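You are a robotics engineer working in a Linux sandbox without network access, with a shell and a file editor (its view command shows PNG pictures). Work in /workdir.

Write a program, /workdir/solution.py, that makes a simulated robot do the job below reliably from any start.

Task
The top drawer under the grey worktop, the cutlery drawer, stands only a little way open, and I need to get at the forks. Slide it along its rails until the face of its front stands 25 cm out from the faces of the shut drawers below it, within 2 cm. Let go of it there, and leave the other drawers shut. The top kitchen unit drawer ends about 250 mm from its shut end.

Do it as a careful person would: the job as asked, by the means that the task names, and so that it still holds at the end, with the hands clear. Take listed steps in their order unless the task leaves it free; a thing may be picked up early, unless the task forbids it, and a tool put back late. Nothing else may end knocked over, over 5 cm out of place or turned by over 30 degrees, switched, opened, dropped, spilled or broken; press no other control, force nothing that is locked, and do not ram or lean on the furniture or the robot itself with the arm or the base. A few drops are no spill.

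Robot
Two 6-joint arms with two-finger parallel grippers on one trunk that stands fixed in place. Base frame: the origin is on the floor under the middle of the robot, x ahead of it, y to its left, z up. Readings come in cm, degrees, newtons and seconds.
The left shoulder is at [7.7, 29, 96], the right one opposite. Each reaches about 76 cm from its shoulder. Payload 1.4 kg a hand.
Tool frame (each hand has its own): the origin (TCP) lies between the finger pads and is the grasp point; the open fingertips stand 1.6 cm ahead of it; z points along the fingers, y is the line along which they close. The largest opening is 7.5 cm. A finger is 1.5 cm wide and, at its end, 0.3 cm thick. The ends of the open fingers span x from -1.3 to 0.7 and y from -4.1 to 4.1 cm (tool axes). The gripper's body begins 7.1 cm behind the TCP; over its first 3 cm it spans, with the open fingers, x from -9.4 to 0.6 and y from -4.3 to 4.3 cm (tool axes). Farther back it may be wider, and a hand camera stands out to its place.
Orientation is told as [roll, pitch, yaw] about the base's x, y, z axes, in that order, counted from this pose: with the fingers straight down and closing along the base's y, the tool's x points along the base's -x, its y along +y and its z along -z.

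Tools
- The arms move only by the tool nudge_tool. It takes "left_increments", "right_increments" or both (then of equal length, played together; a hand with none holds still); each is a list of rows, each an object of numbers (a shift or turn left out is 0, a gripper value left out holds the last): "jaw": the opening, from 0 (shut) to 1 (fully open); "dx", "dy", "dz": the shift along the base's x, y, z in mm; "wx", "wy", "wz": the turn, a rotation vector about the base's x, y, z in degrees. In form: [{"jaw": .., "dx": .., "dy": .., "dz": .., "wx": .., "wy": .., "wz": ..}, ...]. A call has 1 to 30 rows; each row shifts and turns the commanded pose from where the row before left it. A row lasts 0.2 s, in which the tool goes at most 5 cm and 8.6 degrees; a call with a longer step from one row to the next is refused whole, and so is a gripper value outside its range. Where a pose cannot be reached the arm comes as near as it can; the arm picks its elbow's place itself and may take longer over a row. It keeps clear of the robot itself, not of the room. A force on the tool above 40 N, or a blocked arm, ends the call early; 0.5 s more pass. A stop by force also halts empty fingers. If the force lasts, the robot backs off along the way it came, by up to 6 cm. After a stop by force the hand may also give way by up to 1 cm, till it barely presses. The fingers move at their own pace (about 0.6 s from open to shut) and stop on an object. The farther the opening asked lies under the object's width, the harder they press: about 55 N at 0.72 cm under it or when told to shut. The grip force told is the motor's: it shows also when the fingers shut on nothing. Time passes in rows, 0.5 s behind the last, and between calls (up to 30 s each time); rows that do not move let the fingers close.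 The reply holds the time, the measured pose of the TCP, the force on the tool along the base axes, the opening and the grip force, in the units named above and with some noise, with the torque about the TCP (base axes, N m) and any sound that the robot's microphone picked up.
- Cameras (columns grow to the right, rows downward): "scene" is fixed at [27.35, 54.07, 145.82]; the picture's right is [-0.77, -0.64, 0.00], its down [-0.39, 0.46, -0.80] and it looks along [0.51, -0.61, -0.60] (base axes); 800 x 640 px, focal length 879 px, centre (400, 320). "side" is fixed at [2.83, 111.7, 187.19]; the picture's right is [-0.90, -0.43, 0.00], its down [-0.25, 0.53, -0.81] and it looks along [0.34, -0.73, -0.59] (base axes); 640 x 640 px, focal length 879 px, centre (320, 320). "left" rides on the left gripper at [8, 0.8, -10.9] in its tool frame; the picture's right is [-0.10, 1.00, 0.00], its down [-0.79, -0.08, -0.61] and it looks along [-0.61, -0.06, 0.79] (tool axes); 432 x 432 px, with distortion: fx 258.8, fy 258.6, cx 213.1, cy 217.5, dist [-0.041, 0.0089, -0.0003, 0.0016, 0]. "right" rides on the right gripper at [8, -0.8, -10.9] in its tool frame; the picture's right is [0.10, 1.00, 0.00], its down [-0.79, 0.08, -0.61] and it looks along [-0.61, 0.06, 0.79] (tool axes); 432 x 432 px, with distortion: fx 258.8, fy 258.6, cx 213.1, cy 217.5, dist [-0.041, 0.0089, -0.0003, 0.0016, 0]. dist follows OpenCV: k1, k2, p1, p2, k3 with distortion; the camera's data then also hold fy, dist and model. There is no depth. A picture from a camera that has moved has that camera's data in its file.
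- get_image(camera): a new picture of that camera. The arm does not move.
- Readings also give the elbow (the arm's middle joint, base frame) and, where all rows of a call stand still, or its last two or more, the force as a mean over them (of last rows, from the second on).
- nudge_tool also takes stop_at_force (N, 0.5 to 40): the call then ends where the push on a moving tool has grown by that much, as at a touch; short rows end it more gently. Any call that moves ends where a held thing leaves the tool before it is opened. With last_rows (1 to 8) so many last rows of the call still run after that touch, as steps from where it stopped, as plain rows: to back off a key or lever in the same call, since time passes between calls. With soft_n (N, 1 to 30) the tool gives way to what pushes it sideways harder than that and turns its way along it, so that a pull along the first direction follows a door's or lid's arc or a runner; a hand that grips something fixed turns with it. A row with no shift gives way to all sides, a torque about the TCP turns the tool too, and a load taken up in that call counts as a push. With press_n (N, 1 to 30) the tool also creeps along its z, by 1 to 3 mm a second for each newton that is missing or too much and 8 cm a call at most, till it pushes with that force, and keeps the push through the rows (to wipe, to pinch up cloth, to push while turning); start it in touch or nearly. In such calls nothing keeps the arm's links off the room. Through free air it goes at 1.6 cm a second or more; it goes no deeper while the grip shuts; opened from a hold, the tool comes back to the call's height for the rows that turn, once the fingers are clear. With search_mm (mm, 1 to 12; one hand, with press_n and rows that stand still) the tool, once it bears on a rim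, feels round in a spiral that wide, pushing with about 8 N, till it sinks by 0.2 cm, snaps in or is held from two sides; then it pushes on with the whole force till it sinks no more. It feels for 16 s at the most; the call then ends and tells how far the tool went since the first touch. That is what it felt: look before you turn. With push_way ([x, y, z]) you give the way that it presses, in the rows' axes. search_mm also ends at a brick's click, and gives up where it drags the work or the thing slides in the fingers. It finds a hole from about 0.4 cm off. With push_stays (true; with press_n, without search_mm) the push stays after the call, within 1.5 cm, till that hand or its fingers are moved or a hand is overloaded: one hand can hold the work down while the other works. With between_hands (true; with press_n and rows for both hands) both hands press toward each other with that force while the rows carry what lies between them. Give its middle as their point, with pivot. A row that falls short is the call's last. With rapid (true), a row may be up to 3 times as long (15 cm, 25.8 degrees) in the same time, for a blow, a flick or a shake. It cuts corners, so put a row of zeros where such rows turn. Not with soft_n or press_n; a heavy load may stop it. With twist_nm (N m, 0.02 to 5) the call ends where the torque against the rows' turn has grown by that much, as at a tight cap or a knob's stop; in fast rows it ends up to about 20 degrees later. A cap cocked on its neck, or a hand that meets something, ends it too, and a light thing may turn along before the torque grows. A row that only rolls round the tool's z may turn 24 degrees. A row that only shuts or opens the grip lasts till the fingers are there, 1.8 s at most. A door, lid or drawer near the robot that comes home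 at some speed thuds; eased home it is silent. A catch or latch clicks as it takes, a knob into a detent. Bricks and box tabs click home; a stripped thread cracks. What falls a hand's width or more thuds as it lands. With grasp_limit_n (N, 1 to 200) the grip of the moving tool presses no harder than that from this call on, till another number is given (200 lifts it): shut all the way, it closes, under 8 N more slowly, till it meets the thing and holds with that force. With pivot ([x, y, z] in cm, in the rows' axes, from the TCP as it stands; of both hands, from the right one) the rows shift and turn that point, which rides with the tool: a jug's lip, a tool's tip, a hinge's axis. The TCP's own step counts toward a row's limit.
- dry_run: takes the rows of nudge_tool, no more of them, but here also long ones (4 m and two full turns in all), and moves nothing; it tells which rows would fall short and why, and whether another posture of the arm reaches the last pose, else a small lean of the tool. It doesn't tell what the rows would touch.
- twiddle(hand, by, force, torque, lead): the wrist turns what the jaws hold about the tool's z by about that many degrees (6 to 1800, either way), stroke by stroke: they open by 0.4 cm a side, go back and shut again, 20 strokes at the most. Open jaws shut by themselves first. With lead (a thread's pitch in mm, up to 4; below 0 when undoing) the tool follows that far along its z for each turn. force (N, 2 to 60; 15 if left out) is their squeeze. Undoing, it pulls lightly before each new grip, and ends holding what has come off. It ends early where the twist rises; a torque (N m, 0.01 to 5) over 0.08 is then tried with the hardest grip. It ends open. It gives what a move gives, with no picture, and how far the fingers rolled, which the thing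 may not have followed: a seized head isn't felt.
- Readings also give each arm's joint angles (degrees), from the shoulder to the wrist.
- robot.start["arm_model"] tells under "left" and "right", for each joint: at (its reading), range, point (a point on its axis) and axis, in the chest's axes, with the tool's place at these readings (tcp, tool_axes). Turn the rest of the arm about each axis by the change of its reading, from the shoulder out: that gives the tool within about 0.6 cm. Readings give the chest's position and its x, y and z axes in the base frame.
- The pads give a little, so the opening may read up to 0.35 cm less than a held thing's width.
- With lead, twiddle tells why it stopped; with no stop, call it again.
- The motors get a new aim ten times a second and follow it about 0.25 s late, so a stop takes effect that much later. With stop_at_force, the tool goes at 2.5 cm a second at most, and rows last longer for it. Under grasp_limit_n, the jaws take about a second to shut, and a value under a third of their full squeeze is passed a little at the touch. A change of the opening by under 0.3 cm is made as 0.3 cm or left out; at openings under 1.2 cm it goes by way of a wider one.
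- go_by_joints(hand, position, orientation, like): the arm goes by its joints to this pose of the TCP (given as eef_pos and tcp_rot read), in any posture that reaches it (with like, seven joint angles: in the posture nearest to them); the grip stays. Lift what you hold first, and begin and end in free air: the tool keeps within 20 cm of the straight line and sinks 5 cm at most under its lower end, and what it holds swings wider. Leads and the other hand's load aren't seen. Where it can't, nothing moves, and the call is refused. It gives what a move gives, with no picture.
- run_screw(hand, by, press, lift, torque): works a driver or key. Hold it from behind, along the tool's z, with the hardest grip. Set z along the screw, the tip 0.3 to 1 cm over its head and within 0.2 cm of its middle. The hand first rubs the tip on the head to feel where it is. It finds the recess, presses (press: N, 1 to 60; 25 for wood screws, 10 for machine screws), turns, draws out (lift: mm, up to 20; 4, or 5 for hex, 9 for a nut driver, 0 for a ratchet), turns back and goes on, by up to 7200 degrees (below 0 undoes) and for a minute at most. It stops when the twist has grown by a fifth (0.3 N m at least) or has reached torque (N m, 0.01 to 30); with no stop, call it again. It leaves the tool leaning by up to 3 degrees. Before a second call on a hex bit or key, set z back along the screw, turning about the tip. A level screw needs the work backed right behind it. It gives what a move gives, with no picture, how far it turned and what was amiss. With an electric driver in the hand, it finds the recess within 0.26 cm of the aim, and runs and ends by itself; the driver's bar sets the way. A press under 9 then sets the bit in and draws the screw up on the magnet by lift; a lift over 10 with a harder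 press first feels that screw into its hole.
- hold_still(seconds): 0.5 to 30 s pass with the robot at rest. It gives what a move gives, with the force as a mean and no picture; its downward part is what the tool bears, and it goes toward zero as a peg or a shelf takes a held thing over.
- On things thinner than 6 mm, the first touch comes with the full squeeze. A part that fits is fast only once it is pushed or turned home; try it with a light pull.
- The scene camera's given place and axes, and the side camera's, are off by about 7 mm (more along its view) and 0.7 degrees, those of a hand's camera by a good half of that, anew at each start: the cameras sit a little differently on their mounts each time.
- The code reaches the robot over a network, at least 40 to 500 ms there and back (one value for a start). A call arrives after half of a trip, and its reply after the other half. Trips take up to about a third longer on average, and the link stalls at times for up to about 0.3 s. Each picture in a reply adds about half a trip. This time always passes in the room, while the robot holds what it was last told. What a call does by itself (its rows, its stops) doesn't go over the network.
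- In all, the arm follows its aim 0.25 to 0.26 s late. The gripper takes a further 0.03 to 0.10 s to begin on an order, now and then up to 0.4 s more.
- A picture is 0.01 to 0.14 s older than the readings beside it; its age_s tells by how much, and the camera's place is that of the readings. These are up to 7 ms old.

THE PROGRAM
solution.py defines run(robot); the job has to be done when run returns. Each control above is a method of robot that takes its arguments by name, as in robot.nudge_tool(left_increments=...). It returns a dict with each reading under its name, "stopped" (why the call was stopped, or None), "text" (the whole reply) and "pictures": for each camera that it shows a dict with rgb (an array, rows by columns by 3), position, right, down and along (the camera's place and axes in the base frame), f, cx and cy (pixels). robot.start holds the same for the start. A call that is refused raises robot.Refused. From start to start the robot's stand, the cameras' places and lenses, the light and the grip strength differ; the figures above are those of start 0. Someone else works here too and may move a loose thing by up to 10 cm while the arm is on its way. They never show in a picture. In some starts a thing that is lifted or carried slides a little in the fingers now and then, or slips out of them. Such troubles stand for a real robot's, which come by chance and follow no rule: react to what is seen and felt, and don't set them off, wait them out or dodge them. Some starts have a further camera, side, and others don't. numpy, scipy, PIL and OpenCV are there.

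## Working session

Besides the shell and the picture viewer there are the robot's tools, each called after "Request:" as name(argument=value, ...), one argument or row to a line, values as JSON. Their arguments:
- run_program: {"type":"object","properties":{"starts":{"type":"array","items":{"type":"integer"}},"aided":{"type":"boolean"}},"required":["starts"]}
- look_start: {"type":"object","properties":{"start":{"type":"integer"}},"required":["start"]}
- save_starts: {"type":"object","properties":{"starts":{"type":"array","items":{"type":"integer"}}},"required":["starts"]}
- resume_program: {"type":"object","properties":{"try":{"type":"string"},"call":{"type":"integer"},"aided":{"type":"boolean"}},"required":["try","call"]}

Start 0 reads:
time: 0.0
left_eef_pos: [30.26, 13.87, 96.22]
left_tcp_rot: [-0.4, 0.2, 0.0]
left_wrist_force: [0.1, -0.3, 0.5]
left_ft_torque: [0.01, -0.01, -0.01]
left_width: 7.5
left_grip_force: 0.1
left_joint angles: [29.1, 12.4, 0.0, 94.8, 72.7, 89.5, 29.1]
left_elbow: [12.7, 26.3, 121.82]
right_eef_pos: [25.85, -8.45, 101.09]
right_tcp_rot: [0.4, 0.1, 0.2]
right_wrist_force: [-1.0, 0.5, -0.7]
right_ft_torque: [0.01, -0.01, -0.01]
right_width: 7.5
right_grip_force: 0.1
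right_joint angles: [41.5, 11.7, 0.0, 84.6, 83.5, 89.6, 41.3]
right_elbow: [11.5, -25.09, 121.9]
chest position: [-0.01, 0.01, 96.0]
chest axes: [[1.0, 0.0004, 0.0], [-0.0004, 1.0, 0.0], [0.0, 0.0, 1.0]]
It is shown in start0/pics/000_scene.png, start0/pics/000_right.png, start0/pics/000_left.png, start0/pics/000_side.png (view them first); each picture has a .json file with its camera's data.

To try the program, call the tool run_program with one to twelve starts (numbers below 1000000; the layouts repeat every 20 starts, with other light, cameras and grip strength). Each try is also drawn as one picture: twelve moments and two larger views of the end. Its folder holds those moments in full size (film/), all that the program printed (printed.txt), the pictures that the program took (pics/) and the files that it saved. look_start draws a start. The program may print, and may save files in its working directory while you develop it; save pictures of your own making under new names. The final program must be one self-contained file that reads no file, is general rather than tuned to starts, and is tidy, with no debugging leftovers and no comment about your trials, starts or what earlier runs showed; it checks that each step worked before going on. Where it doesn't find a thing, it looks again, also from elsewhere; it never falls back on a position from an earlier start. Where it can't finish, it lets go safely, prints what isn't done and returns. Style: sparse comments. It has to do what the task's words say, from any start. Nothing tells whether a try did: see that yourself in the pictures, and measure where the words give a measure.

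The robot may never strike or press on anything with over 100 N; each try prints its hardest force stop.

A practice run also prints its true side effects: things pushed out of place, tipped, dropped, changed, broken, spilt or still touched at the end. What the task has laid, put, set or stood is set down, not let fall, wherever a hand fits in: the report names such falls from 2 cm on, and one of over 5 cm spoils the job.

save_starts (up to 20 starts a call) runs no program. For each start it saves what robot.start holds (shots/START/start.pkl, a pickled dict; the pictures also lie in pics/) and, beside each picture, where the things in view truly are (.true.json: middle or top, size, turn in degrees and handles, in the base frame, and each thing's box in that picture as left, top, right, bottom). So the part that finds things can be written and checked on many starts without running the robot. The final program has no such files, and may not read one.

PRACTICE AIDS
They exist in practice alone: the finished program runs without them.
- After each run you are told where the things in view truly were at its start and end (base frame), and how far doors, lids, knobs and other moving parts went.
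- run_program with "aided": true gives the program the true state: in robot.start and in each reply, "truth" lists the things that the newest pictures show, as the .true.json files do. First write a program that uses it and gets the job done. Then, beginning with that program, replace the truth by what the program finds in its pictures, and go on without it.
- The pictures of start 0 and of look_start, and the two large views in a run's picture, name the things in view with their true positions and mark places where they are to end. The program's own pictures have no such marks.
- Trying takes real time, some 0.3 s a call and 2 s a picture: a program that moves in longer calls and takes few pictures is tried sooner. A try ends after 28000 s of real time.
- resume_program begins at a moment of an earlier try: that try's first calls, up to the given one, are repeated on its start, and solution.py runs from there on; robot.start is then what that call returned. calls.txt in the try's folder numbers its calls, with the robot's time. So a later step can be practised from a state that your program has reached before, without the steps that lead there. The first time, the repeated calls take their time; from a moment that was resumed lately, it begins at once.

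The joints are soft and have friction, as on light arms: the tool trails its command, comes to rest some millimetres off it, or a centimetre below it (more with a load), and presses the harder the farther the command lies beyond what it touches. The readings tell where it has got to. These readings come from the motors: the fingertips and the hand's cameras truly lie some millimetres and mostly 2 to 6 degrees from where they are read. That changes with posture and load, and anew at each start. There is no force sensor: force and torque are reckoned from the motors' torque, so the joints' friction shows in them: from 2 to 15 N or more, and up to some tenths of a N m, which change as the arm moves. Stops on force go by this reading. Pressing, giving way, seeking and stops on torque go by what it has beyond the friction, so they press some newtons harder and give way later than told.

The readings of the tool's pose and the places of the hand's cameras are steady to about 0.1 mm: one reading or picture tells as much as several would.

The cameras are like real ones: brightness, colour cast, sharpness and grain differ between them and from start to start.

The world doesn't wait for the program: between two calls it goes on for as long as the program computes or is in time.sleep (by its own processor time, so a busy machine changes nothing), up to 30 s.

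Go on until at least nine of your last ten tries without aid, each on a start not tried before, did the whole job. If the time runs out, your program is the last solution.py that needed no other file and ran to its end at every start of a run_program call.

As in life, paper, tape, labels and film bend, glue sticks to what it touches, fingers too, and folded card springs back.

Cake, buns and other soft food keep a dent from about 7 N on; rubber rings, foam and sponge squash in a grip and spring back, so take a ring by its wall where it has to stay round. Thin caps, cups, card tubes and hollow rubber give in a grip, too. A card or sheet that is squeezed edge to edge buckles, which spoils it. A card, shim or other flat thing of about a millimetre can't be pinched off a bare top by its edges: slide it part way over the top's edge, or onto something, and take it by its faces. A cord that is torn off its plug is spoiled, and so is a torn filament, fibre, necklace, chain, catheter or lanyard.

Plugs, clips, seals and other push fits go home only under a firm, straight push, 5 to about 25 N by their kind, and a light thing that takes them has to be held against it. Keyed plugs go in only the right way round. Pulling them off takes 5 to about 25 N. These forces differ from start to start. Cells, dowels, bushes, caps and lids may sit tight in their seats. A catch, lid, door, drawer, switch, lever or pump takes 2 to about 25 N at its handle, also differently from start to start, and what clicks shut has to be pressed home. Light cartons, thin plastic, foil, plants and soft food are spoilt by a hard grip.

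```bash
cd /workdir; ls -laR . | head -50; cat start0/pics/*.json
```

```text
.:
total 16
drwxr-xr-x  4 agent agent 4096 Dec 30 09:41 .
drwxr-xr-x 22 root  root  4096 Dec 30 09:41 ..
drwxr-xr-x  2 agent agent 4096 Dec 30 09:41 pics
drwxr-xr-x  3 agent agent 4096 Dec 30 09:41 start0

./pics:
total 8
drwxr-xr-x 2 agent agent 4096 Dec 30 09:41 .
drwxr-xr-x 4 agent agent 4096 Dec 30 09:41 ..

./start0:
total 12
drwxr-xr-x 3 agent agent 4096 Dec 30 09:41 .
drwxr-xr-x 4 agent agent 4096 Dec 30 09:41 ..
drwxr-xr-x 2 agent agent 4096 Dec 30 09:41 pics

./start0/pics:
total 1728
drwxr-xr-x 2 agent agent   4096 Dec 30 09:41 .
drwxr-xr-x 3 agent agent   4096 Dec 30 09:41 ..
-rw-r--r-- 1 agent agent    275 Jan  1  1970 000_left.json
-rw-r--r-- 1 agent agent 235913 Jan  1  1970 000_left.png
-rw-r--r-- 1 agent agent    274 Jan  1  1970 000_right.json
-rw-r--r-- 1 agent agent 214169 Jan  1  1970 000_right.png
-rw-r--r-- 1 agent agent    197 Jan  1  1970 000_scene.json
-rw-r--r-- 1 agent agent 739049 Jan  1  1970 000_scene.png
-rw-r--r-- 1 agent agent    195 Jan  1  1970 000_side.json
-rw-r--r-- 1 agent agent 546869 Jan  1  1970 000_side.png
{"position": [22.22, 14.64, 107.16], "right": [0.0982, 0.9952, -0.0072], "down": [0.7876, -0.0734, 0.6118], "along": [0.6083, -0.0657, -0.791], "f": 258.8, "cx": 213.1, "cy": 217.5, "fy": 258.6, "dist": [-0.041, 0.0089, -0.0003, 0.0016, 0], "model": "radial", "age_s": 0.113}{"position": [17.94, -9.41, 112.19], "right": [-0.1007, 0.9949, 0.0078], "down": [0.7871, 0.0749, 0.6123], "along": [0.6085, 0.0678, -0.7907], "f": 258.8, "cx": 213.1, "cy": 217.5, "fy": 258.6, "dist": [-0.041, 0.0089, -0.0003, 0.0016, 0], "model": "radial", "age_s": 0.109}{"position": [27.35, 54.07, 145.82], "right": [-0.7665, -0.6423, 0.0], "down": [-0.3868, 0.4616, -0.7983],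 "along": [0.5127, -0.6119, -0.6023], "f": 879.2, "cx": 400.0, "cy": 320.0, "age_s": 0.096}{"position": [2.83, 111.7, 187.19], "right": [-0.9043, -0.4269, 0.0], "down": [-0.2524, 0.5347, -0.8065], "along": [0.3443, -0.7293, -0.5913], "f": 879.2, "cx": 320.0, "cy": 320.0, "age_s": 0.12}
```

View /workdir/start0/pics/000_scene.png

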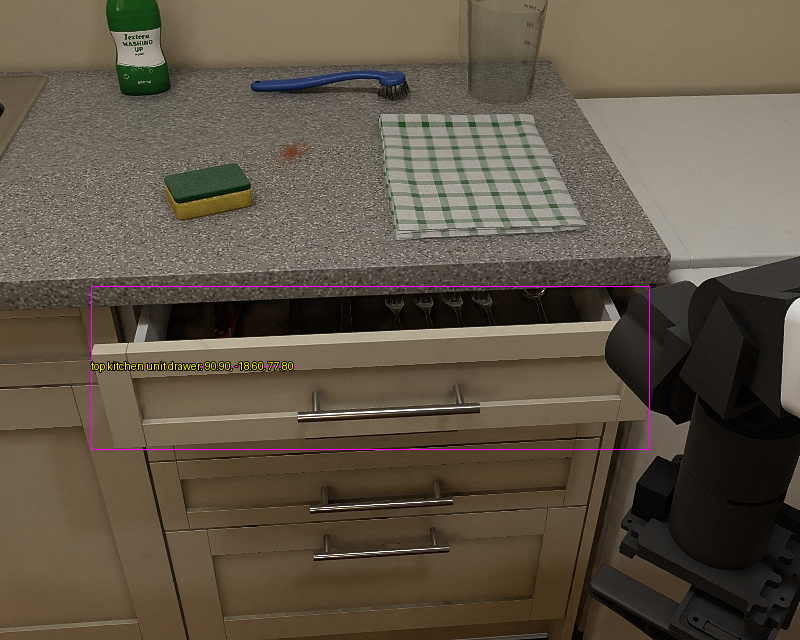

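View /workdir/start0/pics/000_right.png

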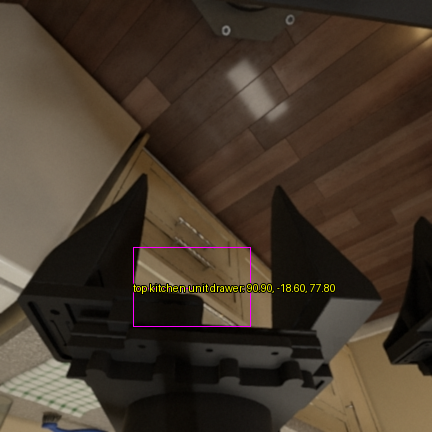

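View /workdir/start0/pics/000_left.png

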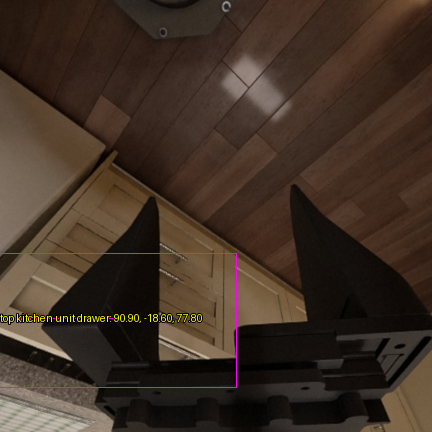

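View /workdir/start0/pics/000_side.png

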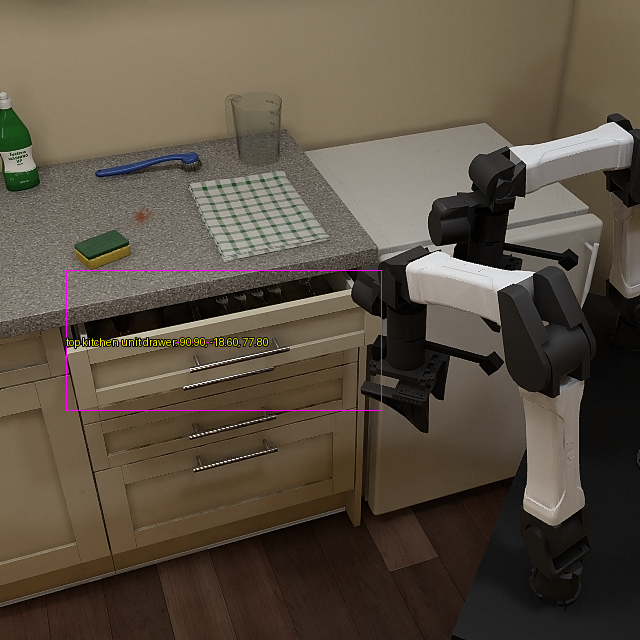

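Request:
save_starts(
  starts=[0,1,2,3,4,5,6,7,8,9,10,11,12,13,14,15,16,17,18,19],
)

```text
shots/0: start.pkl, pics/000_scene.true.json, pics/000_right.true.json, pics/000_left.true.json, pics/000_side.true.json
shots/1: start.pkl, pics/000_scene.true.json, pics/000_right.true.json, pics/000_left.true.json, pics/000_side.true.json
shots/2: start.pkl, pics/000_scene.true.json, pics/000_right.true.json, pics/000_left.true.json, pics/000_side.true.json
shots/3: start.pkl, pics/000_scene.true.json, pics/000_right.true.json, pics/000_left.true.json, pics/000_side.true.json
shots/4: start.pkl, pics/000_scene.true.json, pics/000_right.true.json, pics/000_left.true.json, pics/000_side.true.json
shots/5: start.pkl, pics/000_scene.true.json, pics/000_right.true.json, pics/000_left.true.json, pics/000_side.true.json
shots/6: start.pkl, pics/000_scene.true.json, pics/000_right.true.json, pics/000_left.true.json, pics/000_side.true.json
shots/7: start.pkl, pics/000_scene.true.json, pics/000_right.true.json, pics/000_left.true.json, pics/000_side.true.json
shots/8: start.pkl, pics/000_scene.true.json, pics/000_right.true.json, pics/000_left.true.json, pics/000_side.true.json
shots/9: start.pkl, pics/000_scene.true.json, pics/000_right.true.json, pics/000_left.true.json, pics/000_side.true.json
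shots/10: start.pkl, pics/000_scene.true.json, pics/000_right.true.json, pics/000_left.true.json, pics/000_side.true.json
shots/11: start.pkl, pics/000_scene.true.json, pics/000_right.true.json, pics/000_left.true.json, pics/000_side.true.json
shots/12: start.pkl, pics/000_scene.true.json, pics/000_right.true.json, pics/000_left.true.json, pics/000_side.true.json
shots/13: start.pkl, pics/000_scene.true.json, pics/000_right.true.json, pics/000_left.true.json, pics/000_side.true.json
shots/14: start.pkl, pics/000_scene.true.json, pics/000_right.true.json, pics/000_left.true.json, pics/000_side.true.json
shots/15: start.pkl, pics/000_scene.true.json, pics/000_right.true.json, pics/000_left.true.json, pics/000_side.true.json
shots/16: start.pkl, pics/000_scene.true.json, pics/000_right.true.json, pics/000_left.true.json, pics/000_side.true.json
shots/17: start.pkl, pics/000_scene.true.json, pics/000_right.true.json, pics/000_left.true.json, pics/000_side.true.json
shots/18: start.pkl, pics/000_scene.true.json, pics/000_right.true.json, pics/000_left.true.json, pics/000_side.true.json
shots/19: start.pkl, pics/000_scene.true.json, pics/000_right.true.json, pics/000_left.true.json, pics/000_side.true.json
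```

```bash
cd /workdir; ls -R shots | head -40; nproc; python3 -c "import cv2, scipy, numpy; print(cv2.__version__, scipy.__version__, numpy.__version__)"; python3 --version
```

```text
shots:
0
1
10
11
12
13
14
15
16
17
18
19
2
3
4
5
6
7
8
9

shots/0:
pics
start.pkl

shots/0/pics:
000_left.json
000_left.png
000_left.true.json
000_right.json
000_right.png
000_right.true.json
000_scene.json
000_scene.png
000_scene.true.json
000_side.json
000_side.png
000_side.true.json

2
4.12.0 1.16.1 2.3.5
Python 3.13.15
```

```bash
cd /workdir; cat shots/0/pics/000_scene.true.json; echo; python3 -c "
import pickle,json,numpy as np
np.set_printoptions(precision=3,suppress=True)
s=pickle.load(open('shots/0/start.pkl','rb'))
for k,v in s.items():
    if k=='pictures':
        for c,p in v.items(): print(c,{a:(b if a!='rgb' else b.shape) for a,b in p.items()})
    else: print(k,':',v)
for i in range(20):
    s=pickle.load(open(f'shots/{i}/start.pkl','rb'))
    t=json.load(open(f'shots/{i}/pics/000_scene.true.json'))
    print(i,list(s['pictures']),s['pictures']['scene']['position'],s['pictures']['scene']['along'],s['pictures']['scene']['f'],s['pictures']['scene']['rgb'].shape,s['left_eef_pos'],s['right_eef_pos'])
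    print('   ',t)
"
```

```text
{"time_s": 0.0, "things": [{"name": "top kitchen unit drawer", "centre": [90.9, -18.6, 77.8], "handles": [[73.6, -1.3, 79.6]], "moves": "slides", "axis": [-0.71, 0.71, 0.0], "now": 12.0, "shut_open": [0.0, 47.5], "box": [91, 286, 649, 449]}]}
stopped : None
text : time: 0.0
left_eef_pos: [30.26, 13.87, 96.22]
left_tcp_rot: [-0.4, 0.2, 0.0]
left_wrist_force: [0.1, -0.3, 0.5]
left_ft_torque: [0.01, -0.01, -0.01]
left_width: 7.5
left_grip_force: 0.1
left_joint angles: [29.1, 12.4, 0.0, 94.8, 72.7, 89.5, 29.1]
left_elbow: [12.7, 26.3, 121.82]
right_eef_pos: [25.85, -8.45, 101.09]
right_tcp_rot: [0.4, 0.1, 0.2]
right_wrist_force: [-1.0, 0.5, -0.7]
right_ft_torque: [0.01, -0.01, -0.01]
right_width: 7.5
right_grip_force: 0.1
right_joint angles: [41.5, 11.7, 0.0, 84.6, 83.5, 89.6, 41.3]
right_elbow: [11.5, -25.09, 121.9]
chest position: [-0.01, 0.01, 96.0]
chest axes: [[1.0, 0.0004, 0.0], [-0.0004, 1.0, 0.0], [0.0, 0.0, 1.0]]
time : 0.0
left_eef_pos : [30.26, 13.87, 96.22]
left_tcp_rot : [-0.4, 0.2, 0.0]
left_wrist_force : [0.1, -0.3, 0.5]
left_ft_torque : [0.01, -0.01, -0.01]
left_width : 7.5
left_grip_force : 0.1
left_joint angles : [29.1, 12.4, 0.0, 94.8, 72.7, 89.5, 29.1]
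left_elbow : [12.7, 26.3, 121.82]
right_eef_pos : [25.85, -8.45, 101.09]
right_tcp_rot : [0.4, 0.1, 0.2]
right_wrist_force : [-1.0, 0.5, -0.7]
right_ft_torque : [0.01, -0.01, -0.01]
right_width : 7.5
right_grip_force : 0.1
right_joint angles : [41.5, 11.7, 0.0, 84.6, 83.5, 89.6, 41.3]
right_elbow : [11.5, -25.09, 121.9]
chest position : [-0.01, 0.01, 96.0]
chest axes : [[1.0, 0.0004, 0.0], [-0.0004, 1.0, 0.0], [0.0, 0.0, 1.0]]
scene {'position': array([ 27.35,  54.07, 145.82]), 'right': array([-0.766, -0.642,  0.   ]), 'down': array([-0.387,  0.462, -0.798]), 'along': array([ 0.513, -0.612, -0.602]), 'f': 879.2, 'cx': 400.0, 'cy': 320.0, 'age_s': 0.096, 'rgb': (640, 800, 3)}
right {'position': array([ 17.94,  -9.41, 112.19]), 'right': array([-0.101,  0.995,  0.008]), 'down': array([0.787, 0.075, 0.612]), 'along': array([ 0.609,  0.068, -0.791]), 'f': 258.8, 'cx': 213.1, 'cy': 217.5, 'fy': 258.6, 'dist': array([-0.041,  0.009, -0.   ,  0.002,  0.   ]), 'model': 'radial', 'age_s': 0.109, 'rgb': (432, 432, 3)}
left {'position': array([ 22.22,  14.64, 107.16]), 'right': array([ 0.098,  0.995, -0.007]), 'down': array([ 0.788, -0.073,  0.612]), 'along': array([ 0.608, -0.066, -0.791]), 'f': 258.8, 'cx': 213.1, 'cy': 217.5, 'fy': 258.6, 'dist': array([-0.041,  0.009, -0.   ,  0.002,  0.   ]), 'model': 'radial', 'age_s': 0.113, 'rgb': (432, 432, 3)}
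side {'position': array([  2.83, 111.7 , 187.19]), 'right': array([-0.904, -0.427,  0.   ]), 'down': array([-0.252,  0.535, -0.806]), 'along': array([ 0.344, -0.729, -0.591]), 'f': 879.2, 'cx': 320.0, 'cy': 320.0, 'age_s': 0.12, 'rgb': (640, 640, 3)}
arm_model : {'left': {'at': [29.14, 12.44, 0.0, 94.83, 72.65, 89.55, 29.1], 'range': [[-148.0, 173.0], [-88.0, 118.0], [0.0, 0.0], [2.0, 175.0], [-88.0, 88.0], [2.0, 178.0], [-118.0, 118.0]], 'point': [[6.0, 30.0, -4.09], [7.75, 29.02, 0.0], [7.75, 29.02, 0.0], [12.71, 26.25, 25.78], [34.71, 13.99, 24.24], [38.17, 12.07, 16.84], [34.71, 13.97, 13.31]], 'axis': [[0.0, 0.0, -1.0], [0.4869, 0.8734, 0.0], [0.0, 0.0, 0.0], [0.4869, 0.8734, 0.0], [0.4869, 0.8734, 0.0], [0.8734, -0.4869, 0.0014], [0.0026, 0.0076, 1.0]], 'slides': [False, False, False, False, False, False, False], 'tcp': [30.27, 13.87, 0.22], 'tool_axes': [[-1.0, 0.0006, 0.0026], [0.0006, 1.0, -0.0076], [-0.0026, -0.0076, -1.0]]}, 'right': {'at': [41.46, 11.71, 0.0, 84.63, 83.48, 89.6, 41.28], 'range': [[-148.0, 173.0], [-88.0, 118.0], [0.0, 0.0], [2.0, 175.0], [-88.0, 88.0], [2.0, 178.0], [-118.0, 118.0]], 'point': [[6.0, -30.0, -4.09], [7.5, -28.67, 0.0], [7.5, -28.67, 0.0], [11.51, -25.13, 25.85], [30.26, -8.57, 29.11], [33.24, -5.94, 21.72], [30.27, -8.53, 18.18]], 'axis': [[0.0, 0.0, 1.0], [-0.6621, 0.7494, 0.0], [0.0, 0.0, 0.0], [-0.6621, 0.7494, 0.0], [-0.6621, 0.7494, 0.0], [-0.7494, -0.6621, -0.0031], [-0.0022, 0.0072, -1.0]], 'slides': [False, False, False, False, False, False, False], 'tcp': [25.84, -8.45, 5.09], 'tool_axes': [[-1.0, -0.0032, 0.0022], [-0.0031, 1.0, 0.0072], [-0.0022, 0.0072, -1.0]]}}
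0 ['scene', 'right', 'left', 'side'] [ 27.35  54.07 145.82] [ 0.513 -0.612 -0.602] 879.2 (640, 800, 3) [30.26, 13.87, 96.22] [25.85, -8.45, 101.09]
    {'time_s': 0.0, 'things': [{'name': 'top kitchen unit drawer', 'centre': [90.9, -18.6, 77.8], 'handles': [[73.6, -1.3, 79.6]], 'moves': 'slides', 'axis': [-0.71, 0.71, 0.0], 'now': 12.0, 'shut_open': [0.0, 47.5], 'box': [91, 286, 649, 449]}]}
1 ['scene', 'right', 'left', 'side'] [  3.57  83.93 149.7 ] [ 0.406 -0.777 -0.481] 879.2 (640, 800, 3) [29.71, 15.29, 102.55] [32.08, -8.93, 96.18]
    {'time_s': 0.0, 'things': [{'name': 'top kitchen unit drawer', 'centre': [83.8, -18.6, 77.8], 'handles': [[66.5, -1.3, 79.6]], 'moves': 'slides', 'axis': [-0.71, 0.71, 0.0], 'now': 12.0, 'shut_open': [0.0, 47.5], 'box': [57, 297, 458, 466]}]}
2 ['scene', 'right', 'left', 'side'] [ 79.79  65.52 113.96] [-0.316 -0.911 -0.265] 782.3 (640, 800, 3) [31.05, 11.89, 96.28] [31.11, -12.12, 96.25]
    {'time_s': 0.0, 'things': [{'name': 'top kitchen unit drawer', 'centre': [87.4, -22.1, 77.8], 'handles': [[70.1, -4.8, 79.6]], 'moves': 'slides', 'axis': [-0.71, 0.71, 0.0], 'now': 12.0, 'shut_open': [0.0, 47.5], 'box': [0, 321, 378, 640]}]}
3 ['scene', 'right', 'left', 'side'] [-13.61  72.74 153.  ] [ 0.63  -0.602 -0.491] 879.2 (640, 800, 3) [34.56, 19.12, 96.25] [30.31, -13.86, 96.26]
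    {'time_s': 0.0, 'things': [{'name': 'top kitchen unit drawer', 'centre': [90.9, -18.6, 77.8], 'handles': [[73.6, -1.3, 79.6]], 'moves': 'slides', 'axis': [-0.71, 0.71, 0.0], 'now': 12.0, 'shut_open': [0.0, 47.5], 'box': [148, 289, 516, 393]}]}
4 ['scene', 'right', 'left', 'side'] [ 46.62 100.53 135.04] [ 0.066 -0.925 -0.374] 879.2 (640, 800, 3) [35.36, 17.55, 96.29] [26.08, -7.68, 100.01]
    {'time_s': 0.0, 'things': [{'name': 'top kitchen unit drawer', 'centre': [83.8, -18.6, 77.8], 'handles': [[66.5, -1.3, 79.6]], 'moves': 'slides', 'axis': [-0.71, 0.71, 0.0], 'now': 12.0, 'shut_open': [0.0, 47.5], 'box': [10, 302, 446, 544]}]}
5 ['scene', 'right', 'left', 'side'] [ 85.72  65.13 112.11] [-0.386 -0.892 -0.235] 759.6 (640, 800, 3) [30.45, 13.44, 96.3] [31.2, -10.98, 96.24]
    {'time_s': 0.0, 'things': [{'name': 'top kitchen unit drawer', 'centre': [87.4, -22.2, 77.8], 'handles': [[70.1, -4.9, 79.6]], 'moves': 'slides', 'axis': [-0.71, 0.71, 0.0], 'now': 12.0, 'shut_open': [0.0, 47.5], 'box': [0, 324, 354, 640]}]}
6 ['scene', 'right', 'left', 'side'] [ 10.83  42.09 143.81] [ 0.677 -0.473 -0.564] 879.2 (640, 800, 3) [31.23, 11.49, 98.91] [31.61, -10.69, 96.5]
    {'time_s': 0.0, 'things': [{'name': 'top kitchen unit drawer', 'centre': [90.9, -18.6, 77.8], 'handles': [[73.6, -1.3, 79.6]], 'moves': 'slides', 'axis': [-0.71, 0.71, 0.0], 'now': 12.0, 'shut_open': [0.0, 47.5], 'box': [143, 276, 686, 461]}]}
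7 ['scene', 'right', 'left', 'side'] [  9.63  87.38 149.36] [ 0.355 -0.802 -0.48 ] 879.2 (640, 800, 3) [34.23, 19.68, 96.19] [31.82, -10.18, 96.22]
    {'time_s': 0.0, 'things': [{'name': 'top kitchen unit drawer', 'centre': [83.8, -18.6, 77.8], 'handles': [[66.5, -1.3, 79.6]], 'moves': 'slides', 'axis': [-0.71, 0.71, 0.0], 'now': 12.0, 'shut_open': [0.0, 47.5], 'box': [49, 293, 484, 470]}]}
8 ['scene', 'right', 'left', 'side'] [ 36.03  60.24 137.11] [ 0.399 -0.754 -0.522] 879.2 (640, 800, 3) [30.27, 13.86, 96.22] [29.89, -14.78, 98.55]
    {'time_s': 0.0, 'things': [{'name': 'top kitchen unit drawer', 'centre': [87.4, -22.2, 77.8], 'handles': [[70.1, -4.9, 79.6]], 'moves': 'slides', 'axis': [-0.71, 0.71, 0.0], 'now': 12.0, 'shut_open': [0.0, 47.5], 'box': [63, 262, 641, 500]}]}
9 ['scene', 'right', 'left', 'side'] [ 14.27  53.16 137.67] [ 0.46  -0.708 -0.536] 879.2 (640, 800, 3) [30.14, 14.68, 96.26] [32.31, -8.55, 96.25]
    {'time_s': 0.0, 'things': [{'name': 'top kitchen unit drawer', 'centre': [90.9, -18.6, 77.8], 'handles': [[73.6, -1.3, 79.6]], 'moves': 'slides', 'axis': [-0.71, 0.71, 0.0], 'now': 12.0, 'shut_open': [0.0, 47.5], 'box': [0, 264, 423, 450]}]}
10 ['scene', 'right', 'left', 'side'] [-13.78  63.48 169.15] [ 0.461 -0.638 -0.617] 879.2 (640, 800, 3) [30.82, 12.64, 98.36] [27.22, -45.41, 100.94]
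    {'time_s': 0.0, 'things': [{'name': 'top kitchen unit drawer', 'centre': [83.8, -18.6, 77.8], 'handles': [[66.5, -1.3, 79.6]], 'moves': 'slides', 'axis': [-0.71, 0.71, 0.0], 'now': 12.0, 'shut_open': [0.0, 47.5], 'box': [0, 285, 375, 425]}]}
11 ['scene', 'right', 'left', 'side'] [ 22.75  48.86 141.32] [ 0.398 -0.693 -0.601] 879.2 (640, 800, 3) [31.89, 9.98, 96.28] [30.86, -12.45, 96.23]
    {'time_s': 0.0, 'things': [{'name': 'top kitchen unit drawer', 'centre': [87.4, -22.2, 77.8], 'handles': [[70.1, -4.9, 79.6]], 'moves': 'slides', 'axis': [-0.71, 0.71, 0.0], 'now': 12.0, 'shut_open': [0.0, 47.5], 'box': [0, 246, 471, 460]}]}
12 ['scene', 'right', 'left', 'side'] [ 77.28  65.45 116.93] [-0.317 -0.895 -0.314] 803.8 (640, 800, 3) [30.1, 14.35, 96.18] [25.59, -9.18, 101.06]
    {'time_s': 0.0, 'things': [{'name': 'top kitchen unit drawer', 'centre': [83.8, -18.6, 77.8], 'handles': [[66.5, -1.3, 79.6]], 'moves': 'slides', 'axis': [-0.71, 0.71, 0.0], 'now': 12.0, 'shut_open': [0.0, 47.5], 'box': [0, 311, 385, 640]}]}
13 ['scene', 'right', 'left', 'side'] [ 18.05  83.47 157.53] [ 0.304 -0.782 -0.543] 879.2 (640, 800, 3) [30.85, 12.44, 100.05] [34.96, -18.21, 96.19]
    {'time_s': 0.0, 'things': [{'name': 'top kitchen unit drawer', 'centre': [87.4, -22.2, 77.8], 'handles': [[70.1, -4.9, 79.6]], 'moves': 'slides', 'axis': [-0.71, 0.71, 0.0], 'now': 12.0, 'shut_open': [0.0, 47.5], 'box': [42, 272, 466, 465]}]}
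14 ['scene', 'right', 'left', 'side'] [ 11.91  38.06 148.39] [ 0.492 -0.598 -0.633] 879.2 (640, 800, 3) [30.89, 12.41, 100.51] [35.07, -18.02, 96.23]
    {'time_s': 0.0, 'things': [{'name': 'top kitchen unit drawer', 'centre': [87.4, -22.2, 77.8], 'handles': [[70.1, -4.9, 79.6]], 'moves': 'slides', 'axis': [-0.71, 0.71, 0.0], 'now': 12.0, 'shut_open': [0.0, 47.5], 'box': [0, 278, 516, 444]}]}
15 ['scene', 'right', 'left', 'side'] [-25.72  66.5  155.12] [ 0.553 -0.674 -0.49 ] 879.2 (640, 800, 3) [30.6, 13.13, 96.27] [26.22, -46.39, 100.08]
    {'time_s': 0.0, 'things': [{'name': 'top kitchen unit drawer', 'centre': [87.4, -22.2, 77.8], 'handles': [[70.1, -4.9, 79.6]], 'moves': 'slides', 'axis': [-0.71, 0.71, 0.0], 'now': 12.0, 'shut_open': [0.0, 47.5], 'box': [16, 297, 417, 414]}]}
16 ['scene', 'right', 'left', 'side'] [  9.33  78.96 159.62] [ 0.358 -0.751 -0.554] 879.2 (640, 800, 3) [30.64, 13.47, 99.95] [30.59, -12.68, 96.27]
    {'time_s': 0.0, 'things': [{'name': 'top kitchen unit drawer', 'centre': [87.4, -22.2, 77.8], 'handles': [[70.1, -4.9, 79.6]], 'moves': 'slides', 'axis': [-0.71, 0.71, 0.0], 'now': 12.0, 'shut_open': [0.0, 47.5], 'box': [34, 281, 425, 463]}]}
17 ['scene', 'right', 'left', 'side'] [ 19.1   52.39 139.77] [ 0.376 -0.746 -0.549] 879.2 (640, 800, 3) [30.25, 14.11, 100.85] [30.44, -12.89, 96.23]
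    {'time_s': 0.0, 'things': [{'name': 'top kitchen unit drawer', 'centre': [87.4, -22.2, 77.8], 'handles': [[70.1, -4.9, 79.6]], 'moves': 'slides', 'axis': [-0.71, 0.71, 0.0], 'now': 12.0, 'shut_open': [0.0, 47.5], 'box': [0, 254, 404, 474]}]}
18 ['scene', 'right', 'left', 'side'] [ 48.03  61.22 136.39] [ 0.097 -0.838 -0.537] 879.2 (640, 800, 3) [30.79, 12.69, 98.56] [25.76, -9.33, 101.88]
    {'time_s': 0.0, 'things': [{'name': 'top kitchen unit drawer', 'centre': [87.4, -22.2, 77.8], 'handles': [[70.1, -4.9, 79.6]], 'moves': 'slides', 'axis': [-0.71, 0.71, 0.0], 'now': 12.0, 'shut_open': [0.0, 47.5], 'box': [0, 254, 475, 588]}]}
19 ['scene', 'right', 'left', 'side'] [103.13  53.72 107.85] [-0.575 -0.797 -0.183] 767.5 (640, 800, 3) [31.62, 10.26, 98.35] [31.26, -11.35, 96.29]
    {'time_s': 0.0, 'things': [{'name': 'top kitchen unit drawer', 'centre': [87.4, -22.2, 77.8], 'handles': [[70.1, -4.9, 79.6]], 'moves': 'slides', 'axis': [-0.71, 0.71, 0.0], 'now': 12.0, 'shut_open': [0.0, 47.5], 'box': [0, 334, 352, 640]}]}
```

```bash
cd /workdir; mkdir -p dev; python3 -c "
import cv2,numpy as np
for cam,nm in (('scene','sc'),('side','sd')):
  for part in range(2):
    ims=[]
    for i in range(part*10,part*10+10):
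        im=cv2.imread(f'shots/{i}/pics/000_{cam}.png')
        im=cv2.resize(im,None,fx=.6,fy=.6,interpolation=cv2.INTER_AREA)
        cv2.putText(im,str(i),(5,25),0,.9,(0,255,255),2)
        ims.append(im)
    while len(ims)%4: ims.append(np.zeros_like(ims[0]))
    cv2.imwrite(f'dev/{nm}{part}.png',np.vstack([np.hstack(ims[k:k+4]) for k in range(0,len(ims),4)]))
"
```

```text
(no output)
```

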